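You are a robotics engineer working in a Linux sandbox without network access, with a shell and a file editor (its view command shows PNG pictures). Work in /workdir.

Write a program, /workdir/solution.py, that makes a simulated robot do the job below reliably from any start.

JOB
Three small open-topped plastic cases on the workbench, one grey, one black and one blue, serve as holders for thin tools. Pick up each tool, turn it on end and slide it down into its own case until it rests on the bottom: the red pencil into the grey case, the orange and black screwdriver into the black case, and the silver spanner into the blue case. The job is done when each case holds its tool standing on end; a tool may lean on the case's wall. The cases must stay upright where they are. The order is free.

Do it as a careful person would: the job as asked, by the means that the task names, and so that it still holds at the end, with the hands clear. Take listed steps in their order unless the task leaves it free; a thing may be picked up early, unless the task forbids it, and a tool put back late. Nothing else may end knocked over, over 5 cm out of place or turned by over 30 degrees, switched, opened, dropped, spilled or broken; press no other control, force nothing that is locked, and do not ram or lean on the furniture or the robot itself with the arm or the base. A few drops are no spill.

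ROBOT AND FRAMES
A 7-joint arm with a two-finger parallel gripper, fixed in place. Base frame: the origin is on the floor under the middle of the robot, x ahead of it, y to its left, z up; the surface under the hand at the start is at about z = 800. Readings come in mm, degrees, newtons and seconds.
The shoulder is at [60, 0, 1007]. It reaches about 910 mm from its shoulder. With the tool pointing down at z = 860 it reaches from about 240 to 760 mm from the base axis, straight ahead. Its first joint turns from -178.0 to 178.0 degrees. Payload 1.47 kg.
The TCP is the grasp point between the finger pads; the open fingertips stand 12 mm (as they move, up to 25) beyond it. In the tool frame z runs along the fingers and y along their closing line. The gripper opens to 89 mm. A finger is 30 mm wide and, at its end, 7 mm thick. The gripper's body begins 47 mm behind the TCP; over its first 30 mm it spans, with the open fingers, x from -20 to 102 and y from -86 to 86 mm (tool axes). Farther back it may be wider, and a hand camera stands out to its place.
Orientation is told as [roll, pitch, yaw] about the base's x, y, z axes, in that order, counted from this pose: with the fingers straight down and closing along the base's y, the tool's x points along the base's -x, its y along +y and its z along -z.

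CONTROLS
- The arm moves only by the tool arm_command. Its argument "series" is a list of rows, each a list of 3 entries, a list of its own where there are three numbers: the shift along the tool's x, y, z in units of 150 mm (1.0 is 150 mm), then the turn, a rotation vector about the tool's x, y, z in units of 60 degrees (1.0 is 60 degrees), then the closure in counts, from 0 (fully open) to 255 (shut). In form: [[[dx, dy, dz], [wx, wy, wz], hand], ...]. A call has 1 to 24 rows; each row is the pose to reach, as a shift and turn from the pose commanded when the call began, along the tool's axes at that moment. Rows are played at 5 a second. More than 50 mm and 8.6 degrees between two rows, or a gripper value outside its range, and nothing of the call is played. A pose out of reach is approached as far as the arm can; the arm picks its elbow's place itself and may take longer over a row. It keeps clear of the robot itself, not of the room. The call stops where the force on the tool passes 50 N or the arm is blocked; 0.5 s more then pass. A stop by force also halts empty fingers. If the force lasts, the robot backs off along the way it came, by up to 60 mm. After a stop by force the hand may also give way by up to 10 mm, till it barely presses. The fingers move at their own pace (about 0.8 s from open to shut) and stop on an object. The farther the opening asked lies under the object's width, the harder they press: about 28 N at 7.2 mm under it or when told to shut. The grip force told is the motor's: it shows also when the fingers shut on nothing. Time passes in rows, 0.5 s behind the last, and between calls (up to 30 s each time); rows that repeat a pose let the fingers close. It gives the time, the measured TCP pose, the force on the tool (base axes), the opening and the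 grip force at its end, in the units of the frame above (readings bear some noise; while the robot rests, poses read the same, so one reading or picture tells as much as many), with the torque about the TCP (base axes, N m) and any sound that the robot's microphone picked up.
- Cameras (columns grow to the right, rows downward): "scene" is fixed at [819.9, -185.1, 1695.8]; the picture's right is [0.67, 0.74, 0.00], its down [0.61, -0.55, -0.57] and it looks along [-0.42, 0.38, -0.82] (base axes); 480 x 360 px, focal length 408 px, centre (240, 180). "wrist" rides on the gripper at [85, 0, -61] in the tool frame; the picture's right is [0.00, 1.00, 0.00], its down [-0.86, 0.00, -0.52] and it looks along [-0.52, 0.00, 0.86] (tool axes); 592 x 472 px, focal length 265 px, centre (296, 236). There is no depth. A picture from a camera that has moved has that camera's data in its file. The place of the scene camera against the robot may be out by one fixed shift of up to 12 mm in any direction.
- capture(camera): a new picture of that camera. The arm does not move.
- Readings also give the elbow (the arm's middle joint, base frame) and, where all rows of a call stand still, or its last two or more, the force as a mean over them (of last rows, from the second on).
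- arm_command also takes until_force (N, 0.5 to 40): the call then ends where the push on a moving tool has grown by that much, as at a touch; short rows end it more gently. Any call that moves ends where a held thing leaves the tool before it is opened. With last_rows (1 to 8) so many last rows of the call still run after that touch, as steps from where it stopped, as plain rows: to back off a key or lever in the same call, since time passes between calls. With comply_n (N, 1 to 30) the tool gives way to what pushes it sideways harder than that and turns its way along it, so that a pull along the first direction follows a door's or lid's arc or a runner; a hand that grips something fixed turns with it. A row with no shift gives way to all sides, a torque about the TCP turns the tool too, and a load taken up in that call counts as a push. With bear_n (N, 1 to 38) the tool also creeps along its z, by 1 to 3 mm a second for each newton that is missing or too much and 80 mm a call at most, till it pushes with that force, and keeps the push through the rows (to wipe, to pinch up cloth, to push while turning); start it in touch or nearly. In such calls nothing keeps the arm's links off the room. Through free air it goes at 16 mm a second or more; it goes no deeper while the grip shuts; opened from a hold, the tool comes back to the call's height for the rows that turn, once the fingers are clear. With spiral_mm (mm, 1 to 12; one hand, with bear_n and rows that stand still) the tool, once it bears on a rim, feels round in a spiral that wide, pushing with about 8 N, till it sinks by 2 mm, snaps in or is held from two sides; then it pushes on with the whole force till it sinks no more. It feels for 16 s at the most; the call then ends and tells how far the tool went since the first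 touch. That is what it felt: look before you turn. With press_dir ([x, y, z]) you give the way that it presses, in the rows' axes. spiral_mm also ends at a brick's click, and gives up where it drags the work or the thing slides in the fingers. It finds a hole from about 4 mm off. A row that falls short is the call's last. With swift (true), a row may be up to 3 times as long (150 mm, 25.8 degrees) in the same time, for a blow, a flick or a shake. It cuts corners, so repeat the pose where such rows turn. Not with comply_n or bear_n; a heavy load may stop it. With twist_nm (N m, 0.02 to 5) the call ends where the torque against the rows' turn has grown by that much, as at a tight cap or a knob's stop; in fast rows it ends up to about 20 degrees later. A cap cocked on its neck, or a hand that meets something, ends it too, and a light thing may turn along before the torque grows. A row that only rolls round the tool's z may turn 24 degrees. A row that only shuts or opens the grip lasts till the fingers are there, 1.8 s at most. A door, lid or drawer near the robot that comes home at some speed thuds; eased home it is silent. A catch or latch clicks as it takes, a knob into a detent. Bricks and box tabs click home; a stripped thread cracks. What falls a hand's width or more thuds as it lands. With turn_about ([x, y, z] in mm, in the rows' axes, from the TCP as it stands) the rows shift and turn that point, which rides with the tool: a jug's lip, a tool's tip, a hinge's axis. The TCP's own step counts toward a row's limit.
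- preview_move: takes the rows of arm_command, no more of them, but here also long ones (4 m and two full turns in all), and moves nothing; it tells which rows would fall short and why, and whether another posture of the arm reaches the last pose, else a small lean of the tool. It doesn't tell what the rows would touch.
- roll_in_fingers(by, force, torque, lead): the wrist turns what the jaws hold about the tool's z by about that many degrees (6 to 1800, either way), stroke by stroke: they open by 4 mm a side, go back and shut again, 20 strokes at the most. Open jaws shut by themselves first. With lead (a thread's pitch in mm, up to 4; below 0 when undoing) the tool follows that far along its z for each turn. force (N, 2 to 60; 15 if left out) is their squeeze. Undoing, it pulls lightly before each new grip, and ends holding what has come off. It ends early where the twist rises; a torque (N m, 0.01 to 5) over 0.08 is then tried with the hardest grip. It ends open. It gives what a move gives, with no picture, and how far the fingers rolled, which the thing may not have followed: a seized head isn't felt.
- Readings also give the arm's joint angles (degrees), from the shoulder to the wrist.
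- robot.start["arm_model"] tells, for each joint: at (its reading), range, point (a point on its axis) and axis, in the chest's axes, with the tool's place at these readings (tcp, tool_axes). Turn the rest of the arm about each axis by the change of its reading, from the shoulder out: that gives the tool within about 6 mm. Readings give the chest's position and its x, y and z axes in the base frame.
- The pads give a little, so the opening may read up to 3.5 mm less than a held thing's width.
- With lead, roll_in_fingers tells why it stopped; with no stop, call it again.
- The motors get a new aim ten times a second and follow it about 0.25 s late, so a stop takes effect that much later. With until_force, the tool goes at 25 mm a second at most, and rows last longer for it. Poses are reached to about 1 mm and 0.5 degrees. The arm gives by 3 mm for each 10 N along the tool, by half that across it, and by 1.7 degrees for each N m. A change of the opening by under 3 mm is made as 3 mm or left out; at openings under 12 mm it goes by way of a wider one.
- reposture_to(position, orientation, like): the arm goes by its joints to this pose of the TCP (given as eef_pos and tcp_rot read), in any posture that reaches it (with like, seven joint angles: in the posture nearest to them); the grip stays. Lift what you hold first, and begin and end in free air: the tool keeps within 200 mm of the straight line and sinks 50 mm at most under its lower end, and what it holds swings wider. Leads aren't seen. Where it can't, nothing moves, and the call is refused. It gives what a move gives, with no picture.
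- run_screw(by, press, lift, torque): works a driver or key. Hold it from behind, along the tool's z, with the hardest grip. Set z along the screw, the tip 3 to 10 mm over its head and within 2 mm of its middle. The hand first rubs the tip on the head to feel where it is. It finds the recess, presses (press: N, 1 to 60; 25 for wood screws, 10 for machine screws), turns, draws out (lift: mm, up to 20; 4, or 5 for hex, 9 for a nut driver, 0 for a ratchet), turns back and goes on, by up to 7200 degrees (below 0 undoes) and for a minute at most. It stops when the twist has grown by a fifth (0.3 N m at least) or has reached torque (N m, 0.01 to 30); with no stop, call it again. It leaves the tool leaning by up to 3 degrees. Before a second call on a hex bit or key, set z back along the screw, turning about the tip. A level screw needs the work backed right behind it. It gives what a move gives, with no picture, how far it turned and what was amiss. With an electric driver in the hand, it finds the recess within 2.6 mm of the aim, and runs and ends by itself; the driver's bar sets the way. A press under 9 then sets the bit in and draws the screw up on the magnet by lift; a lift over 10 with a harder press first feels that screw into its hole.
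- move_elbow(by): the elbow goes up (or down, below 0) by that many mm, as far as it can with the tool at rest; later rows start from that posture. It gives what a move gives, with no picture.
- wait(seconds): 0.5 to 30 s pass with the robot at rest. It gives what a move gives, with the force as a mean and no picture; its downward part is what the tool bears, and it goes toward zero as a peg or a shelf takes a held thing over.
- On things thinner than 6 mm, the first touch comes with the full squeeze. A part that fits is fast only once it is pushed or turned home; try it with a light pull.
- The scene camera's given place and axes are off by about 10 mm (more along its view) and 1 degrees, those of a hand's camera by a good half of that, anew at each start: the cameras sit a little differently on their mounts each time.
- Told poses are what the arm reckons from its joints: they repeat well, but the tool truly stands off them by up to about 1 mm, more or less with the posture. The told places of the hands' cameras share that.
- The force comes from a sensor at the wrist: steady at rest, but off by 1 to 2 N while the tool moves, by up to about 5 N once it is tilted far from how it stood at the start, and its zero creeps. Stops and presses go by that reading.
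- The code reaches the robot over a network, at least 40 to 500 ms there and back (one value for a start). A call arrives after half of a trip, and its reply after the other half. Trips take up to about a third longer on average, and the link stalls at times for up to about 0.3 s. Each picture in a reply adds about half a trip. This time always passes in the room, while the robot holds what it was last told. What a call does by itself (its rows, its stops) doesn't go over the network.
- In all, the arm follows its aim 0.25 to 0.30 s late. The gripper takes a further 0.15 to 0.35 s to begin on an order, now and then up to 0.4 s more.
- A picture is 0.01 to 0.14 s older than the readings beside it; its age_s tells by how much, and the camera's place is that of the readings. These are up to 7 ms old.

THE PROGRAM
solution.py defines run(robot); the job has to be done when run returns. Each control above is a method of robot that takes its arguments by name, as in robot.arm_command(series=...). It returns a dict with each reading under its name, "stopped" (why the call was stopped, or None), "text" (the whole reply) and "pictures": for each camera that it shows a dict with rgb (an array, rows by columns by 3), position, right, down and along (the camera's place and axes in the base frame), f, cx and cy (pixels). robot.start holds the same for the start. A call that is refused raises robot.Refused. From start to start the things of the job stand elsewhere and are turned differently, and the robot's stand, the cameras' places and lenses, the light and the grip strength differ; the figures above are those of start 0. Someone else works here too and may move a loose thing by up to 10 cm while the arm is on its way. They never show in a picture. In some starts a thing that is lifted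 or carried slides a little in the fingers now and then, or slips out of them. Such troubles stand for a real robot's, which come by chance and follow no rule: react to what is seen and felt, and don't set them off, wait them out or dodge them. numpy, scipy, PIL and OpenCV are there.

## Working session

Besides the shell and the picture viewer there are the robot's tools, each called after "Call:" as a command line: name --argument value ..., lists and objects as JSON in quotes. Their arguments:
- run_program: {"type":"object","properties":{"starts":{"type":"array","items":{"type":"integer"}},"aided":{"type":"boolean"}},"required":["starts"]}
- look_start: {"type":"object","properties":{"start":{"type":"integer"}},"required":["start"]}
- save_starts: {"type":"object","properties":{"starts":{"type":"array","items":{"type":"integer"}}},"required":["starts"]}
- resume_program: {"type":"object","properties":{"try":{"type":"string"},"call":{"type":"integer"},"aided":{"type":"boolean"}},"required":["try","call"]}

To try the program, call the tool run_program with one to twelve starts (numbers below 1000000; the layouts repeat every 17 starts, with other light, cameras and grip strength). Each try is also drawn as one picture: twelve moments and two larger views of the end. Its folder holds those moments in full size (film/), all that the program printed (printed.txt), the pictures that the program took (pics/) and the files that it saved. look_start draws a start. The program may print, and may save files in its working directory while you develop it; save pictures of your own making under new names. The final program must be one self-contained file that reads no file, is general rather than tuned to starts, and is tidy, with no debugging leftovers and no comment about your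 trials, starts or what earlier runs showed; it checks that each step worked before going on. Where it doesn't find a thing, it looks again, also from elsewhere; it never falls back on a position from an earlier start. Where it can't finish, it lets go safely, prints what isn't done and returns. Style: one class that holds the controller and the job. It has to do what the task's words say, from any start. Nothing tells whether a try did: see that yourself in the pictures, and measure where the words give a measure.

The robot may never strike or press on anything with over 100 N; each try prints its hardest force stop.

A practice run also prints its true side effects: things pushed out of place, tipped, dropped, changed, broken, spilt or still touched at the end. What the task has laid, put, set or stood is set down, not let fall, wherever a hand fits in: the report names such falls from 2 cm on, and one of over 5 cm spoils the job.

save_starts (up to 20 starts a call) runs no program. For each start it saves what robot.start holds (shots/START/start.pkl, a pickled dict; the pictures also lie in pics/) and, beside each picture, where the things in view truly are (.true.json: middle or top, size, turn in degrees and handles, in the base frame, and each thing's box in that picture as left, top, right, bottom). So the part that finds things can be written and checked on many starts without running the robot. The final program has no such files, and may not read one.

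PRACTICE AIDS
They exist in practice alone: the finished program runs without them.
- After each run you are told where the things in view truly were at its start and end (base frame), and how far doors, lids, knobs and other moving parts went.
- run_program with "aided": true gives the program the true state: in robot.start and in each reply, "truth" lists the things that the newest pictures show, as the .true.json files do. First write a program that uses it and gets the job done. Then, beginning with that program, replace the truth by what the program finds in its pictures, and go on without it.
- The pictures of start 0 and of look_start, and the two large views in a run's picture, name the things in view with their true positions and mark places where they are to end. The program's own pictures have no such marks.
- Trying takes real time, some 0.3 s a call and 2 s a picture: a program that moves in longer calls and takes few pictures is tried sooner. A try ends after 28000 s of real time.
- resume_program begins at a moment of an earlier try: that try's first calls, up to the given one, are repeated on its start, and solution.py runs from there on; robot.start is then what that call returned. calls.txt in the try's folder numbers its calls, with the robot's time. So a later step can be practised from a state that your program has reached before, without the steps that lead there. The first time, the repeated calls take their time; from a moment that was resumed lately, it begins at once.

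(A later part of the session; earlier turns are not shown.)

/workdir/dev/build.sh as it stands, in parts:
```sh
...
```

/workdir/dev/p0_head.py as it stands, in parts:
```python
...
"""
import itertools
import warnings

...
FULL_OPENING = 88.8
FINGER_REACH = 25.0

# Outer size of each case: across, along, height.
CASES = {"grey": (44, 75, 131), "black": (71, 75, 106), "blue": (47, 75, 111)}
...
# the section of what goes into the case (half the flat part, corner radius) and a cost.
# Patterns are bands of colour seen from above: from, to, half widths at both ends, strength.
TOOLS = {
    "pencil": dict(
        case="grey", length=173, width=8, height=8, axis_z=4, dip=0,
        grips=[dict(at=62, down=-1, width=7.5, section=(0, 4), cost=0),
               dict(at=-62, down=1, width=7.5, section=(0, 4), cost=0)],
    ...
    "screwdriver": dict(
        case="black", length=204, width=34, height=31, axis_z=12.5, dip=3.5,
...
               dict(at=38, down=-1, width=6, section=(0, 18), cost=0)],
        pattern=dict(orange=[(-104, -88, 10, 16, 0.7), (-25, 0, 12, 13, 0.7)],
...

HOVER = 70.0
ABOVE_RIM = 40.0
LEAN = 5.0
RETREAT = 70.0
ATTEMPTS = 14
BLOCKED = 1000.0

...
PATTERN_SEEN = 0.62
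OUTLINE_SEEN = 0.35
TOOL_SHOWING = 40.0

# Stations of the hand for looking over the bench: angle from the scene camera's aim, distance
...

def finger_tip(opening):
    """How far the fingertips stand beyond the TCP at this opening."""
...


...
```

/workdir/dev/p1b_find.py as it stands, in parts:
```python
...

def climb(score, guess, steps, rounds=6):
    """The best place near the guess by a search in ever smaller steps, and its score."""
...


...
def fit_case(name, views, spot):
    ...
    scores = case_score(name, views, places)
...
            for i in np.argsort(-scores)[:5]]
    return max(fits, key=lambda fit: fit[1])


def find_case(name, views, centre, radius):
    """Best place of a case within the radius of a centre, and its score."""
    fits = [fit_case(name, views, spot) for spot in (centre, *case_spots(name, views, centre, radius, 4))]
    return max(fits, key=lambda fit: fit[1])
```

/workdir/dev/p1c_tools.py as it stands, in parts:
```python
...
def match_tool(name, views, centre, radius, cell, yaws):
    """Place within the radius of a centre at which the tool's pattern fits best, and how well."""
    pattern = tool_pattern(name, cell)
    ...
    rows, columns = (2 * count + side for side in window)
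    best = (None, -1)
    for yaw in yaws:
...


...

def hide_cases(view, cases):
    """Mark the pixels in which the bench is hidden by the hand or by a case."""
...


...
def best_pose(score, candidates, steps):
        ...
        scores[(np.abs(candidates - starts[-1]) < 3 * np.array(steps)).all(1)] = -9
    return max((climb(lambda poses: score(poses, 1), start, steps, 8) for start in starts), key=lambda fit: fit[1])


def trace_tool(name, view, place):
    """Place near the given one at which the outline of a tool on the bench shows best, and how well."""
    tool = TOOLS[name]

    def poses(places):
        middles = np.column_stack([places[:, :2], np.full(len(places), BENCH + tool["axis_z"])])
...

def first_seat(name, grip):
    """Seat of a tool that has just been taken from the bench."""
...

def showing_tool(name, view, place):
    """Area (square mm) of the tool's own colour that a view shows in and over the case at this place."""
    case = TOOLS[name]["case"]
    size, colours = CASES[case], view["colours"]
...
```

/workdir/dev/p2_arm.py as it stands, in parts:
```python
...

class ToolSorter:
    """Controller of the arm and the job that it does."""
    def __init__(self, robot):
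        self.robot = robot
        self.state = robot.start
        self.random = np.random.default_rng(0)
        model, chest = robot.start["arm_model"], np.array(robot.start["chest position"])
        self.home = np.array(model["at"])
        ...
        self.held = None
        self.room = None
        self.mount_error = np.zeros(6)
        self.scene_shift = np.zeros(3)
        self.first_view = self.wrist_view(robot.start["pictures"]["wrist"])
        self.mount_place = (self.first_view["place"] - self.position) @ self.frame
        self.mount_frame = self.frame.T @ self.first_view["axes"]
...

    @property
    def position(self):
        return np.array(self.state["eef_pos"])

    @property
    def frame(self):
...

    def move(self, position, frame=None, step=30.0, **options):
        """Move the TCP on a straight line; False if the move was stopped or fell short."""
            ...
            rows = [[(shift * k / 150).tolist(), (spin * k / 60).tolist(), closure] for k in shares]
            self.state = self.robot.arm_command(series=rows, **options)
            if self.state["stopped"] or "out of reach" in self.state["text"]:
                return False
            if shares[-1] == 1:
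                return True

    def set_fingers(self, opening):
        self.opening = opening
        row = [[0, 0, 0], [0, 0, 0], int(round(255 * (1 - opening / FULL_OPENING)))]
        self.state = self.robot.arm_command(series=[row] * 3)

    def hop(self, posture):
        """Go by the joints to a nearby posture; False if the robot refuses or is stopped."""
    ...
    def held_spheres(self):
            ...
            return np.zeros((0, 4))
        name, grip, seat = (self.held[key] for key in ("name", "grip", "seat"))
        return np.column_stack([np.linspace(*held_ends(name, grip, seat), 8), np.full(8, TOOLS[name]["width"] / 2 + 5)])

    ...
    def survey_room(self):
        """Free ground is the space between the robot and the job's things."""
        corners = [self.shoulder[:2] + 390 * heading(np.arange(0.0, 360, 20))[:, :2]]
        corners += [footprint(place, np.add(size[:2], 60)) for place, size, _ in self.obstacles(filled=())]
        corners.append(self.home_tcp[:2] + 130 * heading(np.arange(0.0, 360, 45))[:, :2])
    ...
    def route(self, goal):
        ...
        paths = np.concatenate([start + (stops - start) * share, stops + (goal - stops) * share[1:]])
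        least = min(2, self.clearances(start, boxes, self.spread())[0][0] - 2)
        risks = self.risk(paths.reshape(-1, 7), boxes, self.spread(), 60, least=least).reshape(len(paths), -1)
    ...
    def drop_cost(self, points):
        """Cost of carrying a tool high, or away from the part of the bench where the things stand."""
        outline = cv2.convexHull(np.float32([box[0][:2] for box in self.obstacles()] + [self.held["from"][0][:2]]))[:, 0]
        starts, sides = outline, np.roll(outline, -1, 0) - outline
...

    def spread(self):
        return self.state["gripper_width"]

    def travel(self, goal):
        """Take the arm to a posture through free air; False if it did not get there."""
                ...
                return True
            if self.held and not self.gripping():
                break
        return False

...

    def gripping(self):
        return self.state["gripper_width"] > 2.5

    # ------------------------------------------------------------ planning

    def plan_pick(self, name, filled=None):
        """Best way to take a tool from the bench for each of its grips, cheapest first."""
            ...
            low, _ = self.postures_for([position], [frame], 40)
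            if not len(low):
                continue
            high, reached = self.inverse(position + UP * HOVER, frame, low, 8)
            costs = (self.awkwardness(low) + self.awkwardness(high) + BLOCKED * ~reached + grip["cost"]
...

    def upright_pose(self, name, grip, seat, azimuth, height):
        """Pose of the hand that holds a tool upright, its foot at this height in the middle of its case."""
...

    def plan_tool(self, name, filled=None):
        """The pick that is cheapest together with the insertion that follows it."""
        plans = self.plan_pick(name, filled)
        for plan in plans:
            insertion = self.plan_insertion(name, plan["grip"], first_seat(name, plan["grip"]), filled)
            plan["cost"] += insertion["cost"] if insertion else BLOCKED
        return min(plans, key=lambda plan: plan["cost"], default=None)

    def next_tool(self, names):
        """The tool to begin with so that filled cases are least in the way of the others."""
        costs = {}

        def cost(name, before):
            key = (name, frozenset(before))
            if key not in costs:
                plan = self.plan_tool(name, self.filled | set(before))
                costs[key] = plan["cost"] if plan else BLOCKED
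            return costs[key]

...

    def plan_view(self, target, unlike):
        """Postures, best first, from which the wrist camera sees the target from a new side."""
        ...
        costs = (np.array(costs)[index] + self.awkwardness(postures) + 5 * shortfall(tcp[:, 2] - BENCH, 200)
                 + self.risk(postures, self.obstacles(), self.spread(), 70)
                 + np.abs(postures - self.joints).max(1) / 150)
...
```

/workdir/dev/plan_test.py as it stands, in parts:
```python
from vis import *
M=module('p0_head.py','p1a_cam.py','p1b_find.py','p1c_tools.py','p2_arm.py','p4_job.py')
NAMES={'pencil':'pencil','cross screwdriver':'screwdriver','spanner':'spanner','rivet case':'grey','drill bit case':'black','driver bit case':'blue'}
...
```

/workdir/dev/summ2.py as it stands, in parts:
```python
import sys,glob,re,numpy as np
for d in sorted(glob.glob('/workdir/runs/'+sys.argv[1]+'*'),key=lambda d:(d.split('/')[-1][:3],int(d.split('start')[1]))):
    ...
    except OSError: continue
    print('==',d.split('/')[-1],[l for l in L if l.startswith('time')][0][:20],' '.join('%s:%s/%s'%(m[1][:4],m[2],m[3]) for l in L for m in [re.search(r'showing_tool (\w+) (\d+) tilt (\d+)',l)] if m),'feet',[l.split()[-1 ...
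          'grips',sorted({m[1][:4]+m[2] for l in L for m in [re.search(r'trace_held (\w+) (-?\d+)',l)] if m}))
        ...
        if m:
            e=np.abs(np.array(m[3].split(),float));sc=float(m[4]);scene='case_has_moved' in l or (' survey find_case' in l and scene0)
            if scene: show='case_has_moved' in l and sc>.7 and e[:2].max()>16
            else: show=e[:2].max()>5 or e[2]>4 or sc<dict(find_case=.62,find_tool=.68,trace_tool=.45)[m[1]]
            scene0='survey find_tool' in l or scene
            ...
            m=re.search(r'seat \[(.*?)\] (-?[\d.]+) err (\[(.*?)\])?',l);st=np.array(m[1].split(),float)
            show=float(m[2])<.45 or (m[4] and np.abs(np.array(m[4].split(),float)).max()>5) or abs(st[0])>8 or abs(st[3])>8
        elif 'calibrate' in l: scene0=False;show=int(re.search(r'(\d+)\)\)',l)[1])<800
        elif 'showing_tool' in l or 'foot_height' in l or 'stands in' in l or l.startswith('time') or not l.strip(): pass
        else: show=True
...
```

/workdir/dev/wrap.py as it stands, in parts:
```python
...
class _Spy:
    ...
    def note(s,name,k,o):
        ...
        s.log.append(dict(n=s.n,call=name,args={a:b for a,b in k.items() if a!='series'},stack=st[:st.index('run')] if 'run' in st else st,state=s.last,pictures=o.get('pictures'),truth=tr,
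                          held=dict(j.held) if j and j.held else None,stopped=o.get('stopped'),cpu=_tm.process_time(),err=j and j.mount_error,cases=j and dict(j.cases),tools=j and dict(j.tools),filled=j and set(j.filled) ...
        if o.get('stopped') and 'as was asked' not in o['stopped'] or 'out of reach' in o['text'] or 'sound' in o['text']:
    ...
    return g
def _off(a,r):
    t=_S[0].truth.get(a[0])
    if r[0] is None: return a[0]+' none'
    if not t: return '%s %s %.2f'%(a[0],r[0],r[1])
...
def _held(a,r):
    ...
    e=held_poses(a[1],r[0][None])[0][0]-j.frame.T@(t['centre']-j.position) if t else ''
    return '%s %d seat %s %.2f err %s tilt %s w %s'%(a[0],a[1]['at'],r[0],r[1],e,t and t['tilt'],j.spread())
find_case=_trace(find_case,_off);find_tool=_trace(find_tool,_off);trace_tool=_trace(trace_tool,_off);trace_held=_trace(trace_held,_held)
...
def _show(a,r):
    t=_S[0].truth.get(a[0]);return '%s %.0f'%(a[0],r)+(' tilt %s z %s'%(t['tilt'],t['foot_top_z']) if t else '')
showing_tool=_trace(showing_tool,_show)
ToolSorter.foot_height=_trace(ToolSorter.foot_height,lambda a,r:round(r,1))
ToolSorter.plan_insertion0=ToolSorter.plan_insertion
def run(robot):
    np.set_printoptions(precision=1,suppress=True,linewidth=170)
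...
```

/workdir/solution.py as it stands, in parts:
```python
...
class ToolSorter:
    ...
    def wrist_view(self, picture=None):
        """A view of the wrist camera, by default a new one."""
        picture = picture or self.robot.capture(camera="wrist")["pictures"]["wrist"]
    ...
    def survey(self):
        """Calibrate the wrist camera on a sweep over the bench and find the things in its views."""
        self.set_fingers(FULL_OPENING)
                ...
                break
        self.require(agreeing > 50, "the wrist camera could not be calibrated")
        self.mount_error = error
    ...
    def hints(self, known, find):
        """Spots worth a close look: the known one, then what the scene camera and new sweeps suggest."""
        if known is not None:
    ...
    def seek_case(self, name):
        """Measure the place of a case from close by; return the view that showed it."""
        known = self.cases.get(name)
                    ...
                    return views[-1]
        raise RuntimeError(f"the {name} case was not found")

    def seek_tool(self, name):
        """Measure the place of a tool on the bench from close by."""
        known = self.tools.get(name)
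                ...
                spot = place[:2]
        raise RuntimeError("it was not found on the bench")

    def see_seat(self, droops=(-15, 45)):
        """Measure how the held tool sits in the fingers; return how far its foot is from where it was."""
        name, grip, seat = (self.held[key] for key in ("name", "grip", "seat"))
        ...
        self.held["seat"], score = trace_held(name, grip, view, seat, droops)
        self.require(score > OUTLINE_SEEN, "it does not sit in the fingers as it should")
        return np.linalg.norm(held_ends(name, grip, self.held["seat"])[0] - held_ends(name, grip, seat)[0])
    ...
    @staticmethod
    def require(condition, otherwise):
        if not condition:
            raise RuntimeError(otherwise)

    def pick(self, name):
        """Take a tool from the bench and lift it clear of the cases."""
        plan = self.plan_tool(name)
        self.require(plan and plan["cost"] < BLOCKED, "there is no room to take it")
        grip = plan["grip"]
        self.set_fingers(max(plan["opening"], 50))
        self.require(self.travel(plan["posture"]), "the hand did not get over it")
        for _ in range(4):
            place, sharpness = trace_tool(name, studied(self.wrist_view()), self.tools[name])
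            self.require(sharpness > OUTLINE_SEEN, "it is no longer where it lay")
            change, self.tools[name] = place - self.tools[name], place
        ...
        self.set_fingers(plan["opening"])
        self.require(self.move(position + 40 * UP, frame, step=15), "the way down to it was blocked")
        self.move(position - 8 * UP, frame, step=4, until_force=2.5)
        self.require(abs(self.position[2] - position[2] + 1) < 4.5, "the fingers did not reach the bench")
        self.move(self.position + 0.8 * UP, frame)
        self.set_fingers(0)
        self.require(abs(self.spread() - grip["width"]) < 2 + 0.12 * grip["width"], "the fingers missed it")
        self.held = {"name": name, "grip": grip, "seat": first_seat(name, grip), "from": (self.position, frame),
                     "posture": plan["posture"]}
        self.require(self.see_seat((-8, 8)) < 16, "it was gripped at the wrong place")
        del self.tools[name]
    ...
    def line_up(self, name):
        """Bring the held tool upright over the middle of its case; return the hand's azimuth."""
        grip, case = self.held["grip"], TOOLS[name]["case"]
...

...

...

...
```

```bash
cd /workdir/dev; mkdir -p old/v2; cp p0_head.py p1*.py p2_arm.py p4_job.py wrap.py old/v2/; python - <<'E'
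def sub(f,*pairs):
    s=open(f).read()
    for a,b in pairs:
        assert s.count(a)==1,(f,a,s.count(a))
        s=s.replace(a,b)
    open(f,'w').write(s)
def between(f,a,b,new):
    s=open(f).read();i=s.index(a);j=s.index(b,i) if b else len(s)
    open(f,'w').write(s[:i]+new+s[j:])

sub('p0_head.py',
('import itertools\n','import contextlib\nimport itertools\n'),
('''# Patterns are bands''','''# Holds (place, width) serve only to shift a tool that lies too awkwardly for its grips.
# Outline is the least score at which its edges count as seen on the bench.
# Patterns are bands'''),
('''axis_z=4, dip=0,
        grips=[dict(at=62,''','''axis_z=4, dip=0, outline=0.35,
        holds=[(-70, 7.5), (-35, 7.5), (0, 7.5), (35, 7.5), (68, 7.5)],
        grips=[dict(at=62,'''),
('''dip=3.5,
        grips=[dict(at=-52, down=1, width=33, section=(0, 14), cost=8),
               dict(at=38, down=-1, width=6, section=(0, 18), cost=0)],''','''dip=3.5, outline=0.5,
        holds=[(-78, 33), (-52, 33), (22, 6), (48, 6), (74, 6)],
        grips=[dict(at=38, down=-1, width=6, section=(0, 18), cost=0)],'''),
('''axis_z=4, dip=0,
        grips=[dict(at=40,''','''axis_z=4, dip=0, outline=0.45,
        holds=[(-76, 21), (-46, 13), (-20, 12), (10, 13), (40, 17.5), (73, 29)],
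        grips=[dict(at=40,'''),
('''HOVER = 70.0
''','''HOVER = 70.0
LIFT = 110.0
'''),
('ATTEMPTS = 14\n','ATTEMPTS = 8\n'),
('''OUTLINE_SEEN = 0.35
TOOL_SHOWING = 40.0
''','''SEAT_SEEN = 0.25
CHANGE_SEEN = 25
'''),
('''def finger_tip(opening):''','''def outline_distance(points, corners):
    """Level distance of points from a convex outline; below zero inside of it."""
    sides = np.roll(corners, -1, 0) - corners
    offsets = points[..., None, :2] - corners
    return ((sides[:, 1] * offsets[..., 0] - sides[:, 0] * offsets[..., 1]) / np.linalg.norm(sides, axis=1)).max(-1)


def tool_axis(name, places):
    """Points along the axis of a tool that lies at each place."""
    along = np.linspace(-0.5, 0.5, 11)[:, None] * TOOLS[name]["length"]
    return (places * [1, 1, 0] + UP * BENCH)[..., None, :] + along * heading(places[..., 2:])


def finger_tip(opening):'''))

between('p1c_tools.py','    best = (None, -1)','def hide_cases','''    fits = []
    for yaw in yaws:
        axes = heading(np.array([yaw, yaw + 90.0]))[:, :2].T
        mapping = np.column_stack([axes, half - axes @ [columns // 2, rows // 2]])
        turned = cv2.warpAffine(image, mapping, (columns, rows), flags=cv2.INTER_LINEAR | cv2.WARP_INVERSE_MAP)
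        spread = cv2.blur(turned ** 2, window[::-1]) - cv2.blur(turned, window[::-1]) ** 2
        spread = spread[window[0] // 2:-(window[0] // 2), window[1] // 2:-(window[1] // 2)].sum(-1)
        wanted = (pattern ** 2).sum(-1).mean()
        scores = cv2.matchTemplate(turned, pattern, cv2.TM_CCORR) * near
        scores /= np.prod(window) * np.sqrt(wanted * (spread + 0.08 * wanted))
        row, column = np.unravel_index(np.argmax(scores), scores.shape)
        fits.append((np.array([*(centre + axes @ offsets[[column, row]]), yaw]), scores[row, column]))
    return best_first(fits)


def find_tool(name, views, cases, centre, radius):
    """Likely places of a tool on the bench within the radius of a centre, with scores, best first."""
    for view in views:
        hide_cases(view, cases)
    rough, fits = match_tool(name, views, np.asarray(centre), radius, 3, np.arange(0, 360, 5)), []
    for _ in range(4):
        place = rough[0][0]
        fits.append(match_tool(name, views, place[:2], 12, 1, place[2] + np.arange(-4, 4.1, 0.8))[0])
        rough = [fit for fit in rough if abs(wrap(fit[0][2] - place[2])) > 25]
    return best_first(fits)


''')
sub('p1c_tools.py',('''"""Place within the radius of a centre at which the tool's pattern fits best, and how well."""''','''"""For each yaw, the place within the radius of a centre at which the tool's pattern fits best."""'''),
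('''    return max((climb(lambda poses: score(poses, 1), start, steps, 8) for start in starts), key=lambda fit: fit[1])''','''    return best_first(climb(lambda poses: score(poses, 1), start, steps, 8) for start in starts)[0]'''),
('''    tool = TOOLS[name]
    height = tool["axis_z"] - grip["at"] * np.sin(np.radians(tool["dip"]))
    return np.array([0, FINGER_REACH + 1 - height, 0, tool["dip"] * grip["down"]])''','''    tool, tilt = TOOLS[name], np.radians(grip["tilt"])
    height = tool["axis_z"] - grip["at"] * np.sin(np.radians(tool["dip"]))
    out = FINGER_REACH + FINGER_WIDTH / 2 * abs(np.tan(tilt)) + (1 - height) / np.cos(tilt)
    return np.array([0, out, 0, tool["dip"] * grip["down"] - grip["tilt"]])'''),
('''def first_seat(name, grip):''','''def ways_to_grip(name):
    """The tool's grips, with the fingers straight down or tilted a little along the tool."""
    return [dict(grip, tilt=tilt, skew=0, cost=grip["cost"] + abs(tilt) / 2.5)
            for grip in TOOLS[name]["grips"] for tilt in (0, -15, 15)]


def ways_to_hold(name):
    """The tool's holds, with the hand either way round, tilted along the tool or turned askew to it."""
    return [dict(at=at, width=width, down=down, tilt=tilt, skew=skew, cost=abs(at) / 40 + abs(tilt) / 8 + abs(skew) / 6)
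            for (at, width), down, tilt, skew in itertools.product(
                TOOLS[name]["holds"], (-1, 1), (0, -15, 15, -30, 30), (0, -30, 30))]


def first_seat(name, grip):'''))
between('p1c_tools.py','\n\ndef showing_tool',None,'')
sub('p0_head.py',('FINGER_REACH = 25.0\n','FINGER_REACH = 25.0\nFINGER_WIDTH = 30.0\n'))
sub('p1b_find.py',
('''def climb(score''','''def best_first(fits):
    """Pairs of a place and its score, ordered by the score."""
    return sorted(fits, key=lambda fit: -fit[1])


def climb(score'''),
('''    fits = [climb(lambda p: case_score(name, views, p), places[i], (2, 2, 4), 7)
            for i in np.argsort(-scores)[:5]]
    return max(fits, key=lambda fit: fit[1])''','''    return best_first(climb(lambda p: case_score(name, views, p), places[i], (2, 2, 4), 7)
                      for i in np.argsort(-scores)[:5])[0]'''),
('''    """Best place of a case within the radius of a centre, and its score."""
    fits = [fit_case(name, views, spot) for spot in (centre, *case_spots(name, views, centre, radius, 4))]
    return max(fits, key=lambda fit: fit[1])
''','''    """Likely places of a case within the radius of a centre, with scores, best first."""
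    return best_first(fit_case(name, views, spot) for spot in (centre, *case_spots(name, views, centre, radius, 4)))


def change_in_case(name, views, places):
    """Area (square mm) in which the opening of a case differs between two views from the same side."""
    half = np.array(CASES[name][:2]) // 2 - 4
    points = grid(-half, 1, 2 * half[::-1] + 1, BENCH + CASES[name][2])
    yaws = places[0][2], places[0][2] + wrap(places[1][2] - places[0][2], 90)
    old, new = (sample(cv2.GaussianBlur(np.log(np.float32(view["rgb"]) + 15), (0, 0), 0.8),
                       project(view, points @ turn(yaw * UP).T + place * [1, 1, 0])[0])
                for view, place, yaw in zip(views, places, yaws))
    new -= np.median(new - old, (0, 1))
    nearby = np.ones((7, 7), np.uint8)
    return int((np.maximum(new - cv2.dilate(old, nearby), cv2.erode(old, nearby) - new).max(-1) > 0.12).sum())
'''))

f='p2_arm.py'
sub(f,('''        self.room = None
''','''        self.room = None
        self.patch = None
        self.empty_case = None
        self.scene_places = {}
'''),
('''            self.state = self.robot.arm_command(series=rows, **options)
''','''            self.state = self.robot.arm_command(series=rows, **options)
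            self.check_grip()
'''),
('''            return False
        return not self.state["stopped"]
''','''            return False
        self.check_grip()
        return not self.state["stopped"]

    def gripping(self):
        return self.held is not None and self.spread > 2.5

    def check_grip(self):
        require(self.held is None or self.gripping(), "it slipped out of the fingers")
'''),
('''    def move(self, position''','''    @property
    def spread(self):
        return self.state["gripper_width"]

    def move(self, position'''),
('''    def spread(self):
        return self.state["gripper_width"]

    def travel''','''    def travel'''),
('''            if self.held and not self.gripping():
                break
''',''),
('''            if self.held and not self.gripping():
                return False
''',''),
('''    def gripping(self):
        return self.state["gripper_width"] > 2.5

''',''),
('''class ToolSorter:''','''def require(condition, otherwise):
    if not condition:
        raise RuntimeError(otherwise)


class ToolSorter:'''),
('''        name, grip, seat = (self.held[key] for key in ("name", "grip", "seat"))
        return np.column_stack([np.linspace(*held_ends(name, grip, seat), 8), np.full(8, TOOLS[name]["width"] / 2 + 5)])''',
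'''        return np.column_stack([np.linspace(*held_ends(*self.held), 8),
                                np.full(8, TOOLS[self.held[0]]["width"] / 2 + 5)])'''),
('self.risk(postures, self.obstacles(), self.spread(), 70)','self.risk(postures, self.obstacles(filled=TOOLS), self.spread(), 70)'),
)
between(f,'        outline = cv2.convexHull(np.float32([box[0][:2]','    def travel','''        return ((np.maximum(outline_distance(points, self.patch) + 60, 0) / 80) ** 2
                + (np.maximum(points[..., 2] - BENCH - 250, 0) / 120) ** 2)

''')
between(f,'    def plan_pick','    def upright_pose','''    def tool_gap(self, name, places, boxes):
        """Least gap to the boxes of a tool that lies at each place."""
        points = tool_axis(name, places)
        gaps = [box_distance(points, *box).min(-1) for box in boxes]
        return np.min(gaps + [np.full(points.shape[:-2], 300)], 0) - TOOLS[name]["width"] / 2

    def grip_pose(self, name, grip, place, seat):
        """Pose of the hand with a tool that lies at this place, its camera towards the end that stays up."""
        frame = hand_frame(place[2] + grip["skew"] + 90 * (1 + grip["down"]),
                           TOOLS[name]["dip"] * grip["down"] - seat[3])
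        point = np.array([*place[:2], BENCH + TOOLS[name]["axis_z"]])
        point += grip["at"] * (heading(place[2]) - UP * np.sin(np.radians(TOOLS[name]["dip"])))
        middle, axes = (a[0] for a in held_poses(grip, seat[None]))
        return point - frame @ (middle + grip["at"] * axes[:, 0]), frame

    def plan_reach(self, pose, opening, boxes, tries):
        """Best posture from which the hand comes straight down to a pose on the bench, and its cost."""
        low, _ = self.postures_for([pose[0]], [pose[1]], tries)
        if not len(low):
            return None, 2 * BLOCKED
        high, reached = self.inverse(pose[0] + UP * HOVER, pose[1], low, 8)
        costs = (self.awkwardness(low) + self.awkwardness(high) + BLOCKED * ~reached
                 + np.maximum(*(self.risk(q, boxes, opening, 25, False, 4) for q in (low, high)))
                 + np.abs(high - self.joints).max(1) / 1000)
        return high[np.argmin(costs)], costs.min()

    def plan_pick(self, name, grips, filled=None, further=lambda grip: 0):
        """Cheapest of these ways to take a tool from the bench, counting the further cost of each."""
        place, boxes = self.tools[name], self.obstacles([name], filled)
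        best = dict(cost=BLOCKED)
        for grip in sorted(grips, key=lambda grip: grip["cost"]):
            if grip["cost"] >= best["cost"]:
                break
            turned = place + (heading(place[2]) - heading(place[2] + grip["skew"])) * grip["at"] + UP * grip["skew"]
            if grip["skew"] and self.tool_gap(name, turned, boxes) < 5:
                continue
            opening = grip["width"] + 22 + FINGER_WIDTH * abs(np.tan(np.radians(grip["skew"])))
            pose = self.grip_pose(name, grip, place, first_seat(name, grip))
            posture, cost = self.plan_reach(pose, opening, boxes, 30)
            cost += grip["cost"]
            if cost < best["cost"]:
                cost += further(grip)
            if cost < best["cost"]:
                best = dict(grip=grip, opening=opening, posture=posture, cost=cost)
        return best

    def plan_lay_down(self):
        """A free place among the things for the held tool, and a posture over it."""
        name, grip, seat = self.held
        boxes = self.obstacles([name])
        places = [*self.patch.mean(0), 0] + lattice((240, 30), (240, 30), (165, 15))
        points = tool_axis(name, places)
        costs = (12 * shortfall(self.tool_gap(name, places, [box for box in boxes if box[2] > BENCH + 50]), 130)
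                 + 12 * shortfall(self.tool_gap(name, places, boxes), 45)
                 + (np.maximum(outline_distance(points, self.patch).max(1) + 10, 0) / 25) ** 2
                 + (np.maximum(np.linalg.norm(points[..., :2] - self.shoulder[:2], axis=-1).max(1) - 640, 0) / 25) ** 2
                 + np.linalg.norm(places[:, :2] - self.position[:2], axis=1) / 300
                 + np.abs(wrap(places[:, 2] + 90 * (1 + grip["down"]) - bearing(self.frame[:, 1]) - 90)) / 90)
        plans = []
        for index in np.argsort(costs)[:60:4]:
            posture, cost = self.plan_reach(self.grip_pose(name, grip, places[index], seat), self.spread + 22, boxes, 20)
            plans.append(dict(place=places[index], posture=posture, cost=cost + costs[index]))
        return min(plans, key=lambda plan: plan["cost"])

''')
between(f,'    def plan_tool','    def plan_view','''    def plan_tool(self, name, filled=None):
        """The pick that is cheapest together with the insertion that follows it."""
        return self.plan_pick(name, ways_to_grip(name), filled,
                              lambda grip: self.plan_insertion(name, grip, first_seat(name, grip), filled)["cost"])

    def next_tool(self, names):
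        """The tool to begin with so that filled cases are least in the way of the others."""
        @functools.lru_cache(None)
        def cost(name, before):
            return self.plan_tool(name, self.filled | before)["cost"]

        unknown = [name for name in names if name not in self.tools or TOOLS[name]["case"] not in self.cases]
        if unknown or len(names) == 1:
            return (unknown or names)[0]
        return min(itertools.permutations(names),
                   key=lambda order: sum(cost(n, frozenset(order[:i])) * 0.95 ** i for i, n in enumerate(order)))[0]

''')
sub(f,('''        if not len(low):
            return None
        positions''','''        if not len(low):
            return dict(cost=BLOCKED)
        positions'''))
s=open(f).read().replace('self.spread()','self.spread');open(f,'w').write(s)
sub('p0_head.py',('import itertools\n','import functools\nimport itertools\n'))
E
cat > p4_job.py <<'E'

    # ------------------------------------------------------------ looking

    def wrist_view(self, picture=None):
        """A view of the wrist camera, by default a new one."""
        picture = picture or self.robot.capture(camera="wrist")["pictures"]["wrist"]
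        view = remounted(make_view(picture), self.mount_error)
        view["hand"] = (self.position, self.frame, self.spread)
        hide_hand(view)
        return view

    def scene_view(self):
        view = make_view(self.robot.capture(camera="scene")["pictures"]["scene"])
        return studied(dict(view, place=view["place"] + self.scene_shift))

    def look_at(self, target, unlike):
        """Go where the wrist camera has the target close before it; its view, or None if out of reach."""
        for posture in self.plan_view(target, [view["place"] for view in unlike]):
            if self.travel(posture):
                return dict(studied(self.wrist_view()), posture=posture)
        return None

    def sweep(self, stations):
        """Views of the bench from stations high round the robot."""
        views = []
        for angle, radius, height, roll, tilt in stations:
            azimuth = self.outward + angle
            position = np.array([*self.shoulder[:2], BENCH + height]) + radius * heading(azimuth)
            postures, _ = self.postures_for([position], [hand_frame(azimuth + roll, tilt)], 30)
            if len(postures):
                costs = (self.awkwardness(postures) + np.abs(postures - self.joints).max(1) / 300
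                         + self.risk(postures, self.obstacles(), self.spread, 60))
                if self.travel(postures[np.argmin(costs)]):
                    views.append(self.wrist_view())
        return views

    def survey(self):
        """Calibrate the wrist camera on a sweep over the bench and find the things in its views."""
        self.set_fingers(FULL_OPENING)
        views = [self.first_view]
        for stations in SWEEPS:
            views += self.sweep(stations)
            error, agreeing = calibrate(views) if len(views) > 3 else (None, 0)
            if agreeing > 300:
                break
        require(agreeing > 50, "the wrist camera could not be calibrated")
        self.mount_error = error
        views = [remounted(view, error) for view in views]
        for view in views:
            hide_hand(view)
        views = [studied(view) for view in views]
        for name in CASES:
            place, score = find_case(name, views, self.middle, 650)[0]
            if score > CASE_SEEN + 0.05:
                self.cases[name] = place
        for name in TOOLS:
            place, score = find_tool(name, views, self.cases, self.middle, 650)[0]
            if score > PATTERN_SEEN:
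                self.tools[name] = place
        self.align_scene_camera()
        self.survey_room()

    def align_scene_camera(self):
        """Shift the scene camera so that it shows the cases where the wrist camera found them."""
        scene = self.scene_view()
        fits = {name: find_case(name, [scene], place[:2], 60)[0] for name, place in self.cases.items()}
        seen = {name: place * [1, 1, 0] for name, (place, score) in fits.items() if score > CASE_SEEN}
        if seen:
            self.scene_shift = np.median([self.cases[name] * [1, 1, 0] - seen[name] for name in seen], 0)
            self.scene_places = {name: place + self.scene_shift for name, place in seen.items()}

    def hints(self, known, find):
        """Spots worth a close look: the known one, then what the scene camera and new sweeps suggest."""
        if known is not None:
            yield known[:2]
        for stations in (None, *SWEEPS):
            views = [studied(view) for view in self.sweep(stations)] if stations else [self.scene_view()]
            spots = [place[:2] for place, score in (find(views) if views else [])
                     if score > HINT and np.linalg.norm(place[:2] - self.shoulder[:2]) < 950]
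            yield from spots[:1]

    def seek_case(self, name):
        """Measure the place of a case from close by; return the view that showed it."""
        for spot in self.hints(self.cases.get(name), lambda views: find_case(name, views, self.middle, 650)):
            views = []
            while len(views) < 2 and (view := self.look_at(np.array([*spot, BENCH + CASES[name][2]]), views)):
                views.append(view)
                place, score = find_case(name, [view], spot, 130)[0]
                if score > CASE_SEEN:
                    self.cases[name] = place
                    self.survey_room()
                    return view
        raise RuntimeError(f"the {name} case was not found")

    def seek_tool(self, name):
        """Measure the place of a tool on the bench from close by."""
        for spot in self.hints(self.tools.get(name),
                               lambda views: find_tool(name, views, self.cases, self.middle, 650)):
            views = []
            while len(views) < 2 and (view := self.look_at(np.array([*spot, BENCH]), views)):
                views.append(view)
                fits = [(*trace_tool(name, view, place), score)
                        for place, score in find_tool(name, views, self.cases, spot, 190) if score > HINT]
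                if not fits:
                    continue
                place, sharpness, score = max(fits, key=lambda fit: fit[1] + 2 * fit[2])
                central = len(views) > 1 or np.linalg.norm(place[:2] - spot) < 60
                if central and score > PATTERN_SEEN and sharpness > TOOLS[name]["outline"]:
                    self.tools[name] = place
                    self.survey_room()
                    return
                if sharpness > TOOLS[name]["outline"] or score > PATTERN_SEEN:
                    spot = place[:2]
        self.tools.pop(name, None)
        raise LookupError("it was not found on the bench")

    def see_seat(self, droops=(-15, 45)):
        """Measure how the held tool sits in the fingers; return how far its foot is from where it was."""
        name, grip, seat = self.held
        view = self.wrist_view()
        view = studied(dict(view, place=(view["place"] - self.position) @ self.frame,
                            axes=self.frame.T @ view["axes"], open=np.ones_like(view["open"])))
        seen, score = trace_held(name, grip, view, seat, np.subtract(droops, grip["tilt"]))
        require(score > SEAT_SEEN, "it does not sit in the fingers as it should")
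        self.held = (name, grip, seen)
        return np.linalg.norm(held_ends(name, grip, seen)[0] - held_ends(name, grip, seat)[0])

    def case_has_moved(self, name):
        """Whether the scene camera shows the case away from where it last showed it."""
        last = self.scene_places.get(name, self.cases[name])
        place, score = find_case(name, [self.scene_view()], last[:2], 130)[0]
        if score < CASE_SEEN + 0.15:
            return False
        self.scene_places[name] = place
        return np.linalg.norm(place[:2] - last[:2]) > 20

    def stands_in_case(self, name):
        """Look into the tool's case again from where it was seen empty, and note whether it is filled now."""
        case = TOOLS[name]["case"]
        before, stood = self.empty_case
        self.filled.add(name)
        require(self.travel(before["posture"]), "its case could not be looked into")
        after = studied(self.wrist_view())
        place, score = find_case(case, [after], self.cases[case][:2], 60)[0]
        if score > CASE_SEEN:
            self.cases[case] = place
        else:
            self.seek_case(case)
        if change_in_case(case, (before, after), (stood, self.cases[case])) < CHANGE_SEEN:
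            self.filled.remove(name)
        return name in self.filled

    # ------------------------------------------------------------ the job

    def pick(self, name, plan):
        """Take a tool from the bench as planned and lift it."""
        require(plan["cost"] < BLOCKED, "there is no room to take it")
        grip, planned = plan["grip"], self.tools[name]
        self.set_fingers(max(plan["opening"], 50))
        require(self.travel(plan["posture"]), "the hand did not get over it")
        for _ in range(4):
            place, sharpness = trace_tool(name, studied(self.wrist_view()), self.tools[name])
            require(sharpness > 0.8 * TOOLS[name]["outline"] and np.abs(place - planned).max() < 12,
                    "it is no longer where it lay")
            change, self.tools[name] = place - self.tools[name], place
            if np.abs(change).max() < 3:
                break
            self.state = self.robot.wait(seconds=1)
        seat = first_seat(name, grip)
        position, frame = self.grip_pose(name, grip, place, seat)
        stroke = (finger_tip(grip["width"]) - finger_tip(plan["opening"])) * np.cos(np.radians(grip["tilt"]))
        self.set_fingers(plan["opening"])
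        require(self.move(position + 45 * UP, frame, step=15), "the way down to it was blocked")
        self.move(position - (stroke + 9) * UP, frame, step=4, until_force=2.5)
        require(abs(self.position[2] + stroke + 1.5 - position[2]) < 4.5, "the fingers did not reach the bench")
        self.move(self.position + (stroke + 0.7) * UP, frame)
        self.set_fingers(0)
        require(abs(self.spread - grip["width"]) < 2 + 0.12 * grip["width"], "the fingers missed it")
        self.held = (name, dict(grip, skew=0), seat)
        require(self.see_seat((-8, 8)) < 16, "it was gripped at the wrong place")
        del self.tools[name]
        self.rise(LIFT)
        self.see_seat()

    def lay_down(self):
        """Lay the held tool down at a free place."""
        name, grip, seat = self.held
        plan = self.plan_lay_down()
        require(plan["cost"] < BLOCKED, "there is no free place for it")
        position, frame = self.grip_pose(name, grip, plan["place"], seat)
        over = self.inverse(position + LIFT * UP, frame, plan["posture"], 8)[0][0]
        require(self.travel(over) and self.move(position + 60 * UP, frame, step=15), "it was not brought to a free place")
        self.move(position - 10 * UP, frame, step=5, until_force=6)
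        self.release()
        self.tools[name] = plan["place"]

    def release(self):
        """Open the fingers and bring the hand up from among the things."""
        self.held = None
        self.set_fingers(min(self.spread + 20, FULL_OPENING))
        self.rise(np.clip(BENCH + 200 - self.position[2], 20, 160))
        self.set_fingers(FULL_OPENING)

    def line_up(self):
        """Bring the held tool upright over the middle of its case; return the hand's azimuth."""
        case = TOOLS[self.held[0]]["case"]
        for _ in range(4):
            droop = self.held[2][3]
            plan = self.plan_insertion(*self.held)
            require(plan["cost"] < BLOCKED, "there is no room at its case")
            require(self.travel(plan["posture"]), "it was not brought to its case")
            for _ in range(3):
                require(self.move(*self.upright_pose(*self.held, plan["azimuth"], CASES[case][2] + ABOVE_RIM), step=15),
                        "it was not brought over its case")
                steady = self.see_seat() < 8
                if steady or abs(self.held[2][3] - droop) > 10:
                    break
            if self.case_has_moved(case):
                self.seek_case(case)
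            elif steady:
                return plan["azimuth"]
        raise RuntimeError("it does not stay put in the fingers")

    def lower(self, position, frame):
        """Move down gently; False if something was touched on the way."""
        return self.move(position, frame, step=5, until_force=2)

    def foot_height(self):
        return (self.position + self.frame @ held_ends(*self.held)[0])[2] - BENCH

    def insert(self, azimuth):
        """Slide the tool down until it touches the bottom; if it meets anything else, draw it out again."""
        rim = CASES[TOOLS[self.held[0]]["case"]][2]
        position, frame = self.resting_pose(*self.held, azimuth)
        if self.lower(*self.upright_pose(*self.held, azimuth, rim - 30)) and self.lower(position + 25 * UP, frame):
            if not self.lower(position - 12 * UP, frame) and self.foot_height() < CASE_FLOOR + 18:
                return True
        self.move(*self.upright_pose(*self.held, azimuth, self.foot_height() + 10), step=8)
        self.move(*self.upright_pose(*self.held, azimuth, rim + ABOVE_RIM), step=12)
        return False

    def let_go(self, azimuth):
        """Leave the tool standing and take the hand away from it, backwards and then up."""
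        name, grip, _ = self.held
        self.held = None
        self.filled.add(name)
        self.move(self.position + 1.2 * UP)
        self.set_fingers(grip["width"] + 35)
        self.move(self.position - RETREAT * heading(azimuth) + 5 * UP, step=10)
        self.move(self.position - 25 * heading(azimuth) + 80 * UP, step=15)
        self.set_fingers(FULL_OPENING)

    def stow(self, name):
        """Put one tool into its case, first shifting it to a free place if it cannot be gripped where it lies."""
        case = TOOLS[name]["case"]
        self.empty_case = (self.seek_case(case), self.cases[case])
        self.seek_tool(name)
        plan = self.plan_tool(name)
        if plan["cost"] >= BLOCKED:
            self.pick(name, self.plan_pick(name, ways_to_hold(name)))
            self.lay_down()
            self.seek_tool(name)
            plan = self.plan_tool(name)
        self.pick(name, plan)
        for _ in range(3):
            azimuth = self.line_up()
            if self.insert(azimuth):
                self.let_go(azimuth)
                require(self.stands_in_case(name), "it does not stand in its case")
                return
            self.see_seat()
            self.seek_case(case)
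        raise RuntimeError("it does not go into its case")

    def recover(self, name):
        """Free the hand after a setback, and note where to look for a tool that has left it."""
        if self.gripping() and self.position[2] > BENCH + 60:
            with contextlib.suppress(*self.setbacks):
                self.lay_down()
                return
        if self.gripping():
            with contextlib.suppress(*self.setbacks):
                self.lower(self.position * [1, 1, 0] + (BENCH + FINGER_REACH) * UP, self.frame)
        held, spot, case = self.held, self.position[:2], self.cases.get(TOOLS[name]["case"])
        self.release()
        if held:
            self.tools[name] = np.array([*spot, 0])
            if np.linalg.norm(spot - case[:2]) < 120:
                with contextlib.suppress(*self.setbacks):
                    self.stands_in_case(name)

    def stow_all(self):
        """Stow the tools, the handiest first; one that keeps giving trouble waits for the others."""
        troubles = dict.fromkeys(TOOLS, 0)
        while waiting := [name for name in TOOLS if name not in self.filled and troubles[name] < ATTEMPTS]:
            fewest = min(troubles[name] // 3 for name in waiting)
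            name = self.next_tool([name for name in waiting if troubles[name] // 3 == fewest])
            try:
                self.stow(name)
            except self.setbacks as setback:
                print(f"Setback with the {name}: {setback}.")
                troubles[name] += 4 if isinstance(setback, LookupError) else 1
                self.recover(name)

    def work(self):
        """Do the job and tell how it stands."""
        try:
            self.survey()
            self.stow_all()
        except self.setbacks as setback:
            print(f"Stopping: {setback}.")
        for name, tool in TOOLS.items():
            print(f"The {name} {'stands' if name in self.filled else 'is NOT'} in the {tool['case']} case.")
E
python - <<'E'
exec(open('/dev/stdin').read()) if 0 else None
def sub(f,*pairs):
    s=open(f).read()
    for a,b in pairs:
        assert s.count(a)==1,(f,a,s.count(a))
        s=s.replace(a,b)
    open(f,'w').write(s)
sub('p2_arm.py',('''        self.state = robot.start
''','''        self.state = robot.start
        self.setbacks = (RuntimeError, LookupError, robot.Refused)
'''),
('''        """Free ground is the space between the robot and the job's things."""
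        corners = [self.shoulder[:2] + 390 * heading(np.arange(0.0, 360, 20))[:, :2]]
''','''        """Note the patch of bench on which the things stand, and the free ground from there to the robot."""
        things = [footprint(place, size) for place, size, _ in self.obstacles(filled=())]
        if things:
            self.patch = cv2.convexHull(np.float32(np.vstack([self.patch, *things])))[:, 0]
        corners = [self.shoulder[:2] + 390 * heading(np.arange(0.0, 360, 20))[:, :2]]
'''),
('self.patch = None','self.patch = np.zeros((0, 2))'))
E
cat > d7.py <<'E'
from plan_test import *
for s in range(17):
    S=setup(s);t0=time.time();left=list(M.TOOLS);out=''
    while left:
        n=S.next_tool(left);left.remove(n);p=S.plan_tool(n);g=p.get('grip',{})
        out+=' | %s %s tilt %s %.1f'%(n[:4],g.get('at'),g.get('tilt'),p['cost']);S.filled.add(n)
    print(s,out,'%.0fs'%(time.time()-t0))
print(M.outline_distance(np.array([[*S.patch.mean(0),0],[0,0,0]]),S.patch))
E
python d7.py
```

```text
Traceback (most recent call last):
  File "/workdir/dev/d7.py", line 3, in <module>
    S=setup(s);t0=time.time();left=list(M.TOOLS);out=''
  File "/workdir/dev/plan_test.py", line 5, in setup
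    S=M.ToolSorter(types.SimpleNamespace(start=load(s)))
  File "src", line 642, in __init__
AttributeError: 'types.SimpleNamespace' object has no attribute 'Refused'
```

```bash
cd /workdir/dev; sed -i 's/types.SimpleNamespace(start=load(s))/types.SimpleNamespace(start=load(s),Refused=OSError)/' plan_test.py; python d7.py
cat > d8.py <<'E'
from plan_test import *
rng=np.random.default_rng(1)
for s in range(17):
    S=setup(s);patch=S.patch.copy()
    for n in M.TOOLS:
        base=S.tools[n].copy();k=0
        while k<10:
            c=base if k%2 else S.cases[M.TOOLS[n]['case']]
            pl=np.array([*(c[:2]+M.heading(rng.uniform(0,360))[:2]*rng.uniform(50,130)),rng.uniform(-180,180)])
            gap=S.tool_gap(n,pl,S.obstacles([n]))
            if gap<0: continue
            k+=1;S.tools[n]=pl;S.patch=patch;S.survey_room();p=S.plan_pick(n,M.ways_to_grip(n))
            if p['cost']>=1000:
                t0=time.time();q=S.plan_pick(n,M.ways_to_hold(n));g=q.get('grip');t0=time.time()-t0
                r=np.linalg.norm(pl[:2]-S.shoulder[:2])
                print('R',k%2,'far' if r>720 else 'near','none' if not g else 'skew' if g['skew'] else 'tilt' if g['tilt'] else 'plain','|',s,n,'gap %.0f r %.0f cost %.0f t %.1f'%(gap,r,q['cost'],t0))
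            else: print('R',k%2,'-','direct',p['grip']['tilt']!=0,'|')
        S.tools[n]=base
E
python d8.py > /tmp/d8.txt; cut -d'|' -f1 /tmp/d8.txt | sort | uniq -c; grep none /tmp/d8.txt | cut -d'|' -f2 | awk '{printf "%s/%s ", $4,$6}'; echo; grep -v direct /tmp/d8.txt | awk '{print $NF}' | sort -n | tail -1
```

```text
0  | span -46 tilt 0 4.1 | penc 62 tilt 0 9.1 | scre 38 tilt 0 0.7 5s
1  | span 40 tilt 0 1.8 | scre 38 tilt 0 0.5 | penc 62 tilt 0 1.4 7s
2  | scre 38 tilt 0 3.2 | penc 62 tilt 15 7.7 | span -46 tilt 0 1.6 9s
3  | penc 62 tilt 0 0.6 | scre 38 tilt 0 1.0 | span -46 tilt 0 1.2 5s
4  | penc 62 tilt 0 0.3 | scre 38 tilt 15 9.5 | span 40 tilt 0 2.6 4s
5  | scre 38 tilt 0 0.3 | span -46 tilt 0 1.6 | penc 62 tilt 0 0.7 4s
6  | scre 38 tilt 0 0.4 | penc -62 tilt 0 4.2 | span 40 tilt 0 2.5 6s
7  | scre 38 tilt 0 0.5 | penc 62 tilt 0 0.6 | span 40 tilt 0 2.2 5s
8  | penc 62 tilt 0 0.8 | scre 38 tilt 0 1.0 | span -46 tilt 0 0.4 4s
9  | penc -62 tilt 0 1.1 | span 40 tilt 0 6.1 | scre 38 tilt 0 6.8 9s
10  | scre 38 tilt 0 0.9 | span -46 tilt 0 2.0 | penc 62 tilt 0 5.4 7s
11  | penc 62 tilt 0 1.1 | span 40 tilt 0 3.4 | scre 38 tilt 0 0.7 5s
12  | span 40 tilt 0 2.1 | scre 38 tilt -15 9.8 | penc -62 tilt 0 2.8 6s
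13  | scre 38 tilt 0 1.0 | span -46 tilt 0 1.0 | penc 62 tilt 0 0.6 3s
14  | span -46 tilt 0 3.0 | penc -62 tilt 0 8.6 | scre 38 tilt 0 0.5 8s
15  | span 40 tilt 0 2.6 | penc -62 tilt 0 2.5 | scre 38 tilt 0 0.9 4s
16  | span -46 tilt 0 0.6 | penc 62 tilt 0 0.4 | scre 38 tilt 0 0.7 3s
[-175.1  348.4]
    231 R 0 - direct False 
     13 R 0 - direct True 
      2 R 0 far skew 
      1 R 0 far tilt 
      1 R 0 near none 
      6 R 0 near plain 
      1 R 0 near skew 
     76 R 1 - direct False 
     44 R 1 - direct True 
     68 R 1 far none 
      1 R 1 far plain 
     17 R 1 far skew 
     21 R 1 far tilt 
      2 R 1 near none 
     17 R 1 near plain 
      1 R 1 near skew 
      8 R 1 near tilt 
41/835 7/796 29/873 9/768 33/891 13/863 1/759 21/800 19/827 8/821 14/831 50/851 3/541 14/762 58/859 19/848 40/887 21/842 12/907 6/719 3/789 3/782 24/797 1/849 16/930 34/962 46/908 55/933 66/936 18/876 1/844 45/772 3/807 3/815 2/825 12/816 23/846 13/784 2/816 55/885 5/857 12/839 25/859 10/838 13/681 24/839 1/777 48/770 3/879 24/839 49/952 47/878 28/928 6/801 18/751 5/839 19/849 28/779 81/962 13/946 5/769 21/809 16/816 9/812 28/886 20/905 21/891 1/840 16/825 20/873 16/884 
3.4
```

```bash
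cd /workdir/dev; python - <<'E'
def sub(f,*pairs):
    s=open(f).read()
    for a,b in pairs:
        assert s.count(a)==1,(f,a,s.count(a))
        s=s.replace(a,b)
    open(f,'w').write(s)
sub('wrap.py',
("held=dict(j.held) if j and j.held else None","held=j and j.held"),
("def _off(a,r):\n","def _off(a,r):\n    if isinstance(r,list): r=r[0]\n"),
("j.spread())","j.spread)"),
("'%s %d seat %s %.2f err %s tilt %s w %s'%(a[0],a[1]['at'],r[0]","'%s %d seat %s %.2f err %s tilt %s w %s'%(a[0],a[1]['at'],r[0]"),
("""    t=_S[0].truth.get(a[0]);return '%s %.0f'%(a[0],r)+(' tilt %s z %s'%(t['tilt'],t['foot_top_z']) if t else '')
showing_tool=_trace(showing_tool,_show)""","""    n=[n for n in TOOLS if TOOLS[n]['case']==a[0]][0];t=_S[0].truth.get(n);return '%s %.0f'%(n,r)+(' tilt %s z %s'%(t['tilt'],t['foot_top_z']) if t else '')
change_in_case=_trace(change_in_case,_show)
_pick=ToolSorter.pick
def pick(s,name,plan):
    g=plan.get('grip')
    if not g or g['tilt'] or g['skew'] or 'section' not in g: print('   PICK',_S[0].n,name,g and {k:g[k] for k in ('at','down','tilt','skew')},round(plan['cost'],1))
    _pick(s,name,plan)
ToolSorter.pick=pick"""),
("ToolSorter.plan_insertion0=ToolSorter.plan_insertion\n",""))
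sub('summ2.py',("r'showing_tool (","r'change_in_case ("),("elif 'showing_tool' in l","elif 'change_in_case' in l"),
("show=float(m[2])<.45 or","show=float(m[2])<.33 or"),
("""            else: show=e[:2]""","""            elif 'seek_tool trace_tool' in l: show=e.max()>5 and sc>.4
            else: show=e[:2]"""),
("(' survey find_case' in l and scene0)","'<dictcomp>' in l or 'align_scene' in l"),
("<listcomp>","<listcomp>") if 0 else ("import sys","import sys"),
("elif 'seek_tool trace_tool' in l:","elif '<listcomp> trace_tool' in l or 'seek_tool trace_tool' in l:"))
E
cat > m_shift.py <<'E'

_stow=ToolSorter.stow;_done=set()
def stow(s,name):
    if name not in _done:
        _done.add(name);rng=np.random.default_rng(int(abs(s.position[0]*10)))
        case=TOOLS[name]['case'];s.empty_case=(s.seek_case(case),s.cases[case]);s.seek_tool(name)
        tilt,skew=[(15,0),(30,0),(30,30),(45,0),(45,45),(0,45)][rng.integers(6)]
        ways=[dict(at=at,width=w,down=d,tilt=t,skew=k,cost=rng.uniform(0,10)) for (at,w),d,t,k in itertools.product(TOOLS[name]['holds'],(-1,1),{tilt,-tilt},{skew,-skew})]
        s.pick(name,s.plan_pick(name,ways));s.lay_down();s.stands_in_case(name)
        global ways_to_grip
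        _w=ways_to_grip
        ways_to_grip=lambda n:[g for g in _w(n) if g['tilt']]
        try: return _stow(s,name)
        finally: ways_to_grip=_w
    _stow(s,name)
ToolSorter.stow=stow
E
sh build.sh "wrap.py m_shift.py"; python -c "import sys;sys.path.insert(0,'/workdir');import os;os.chdir('/tmp');import solution"
```

```text
(no output)
```

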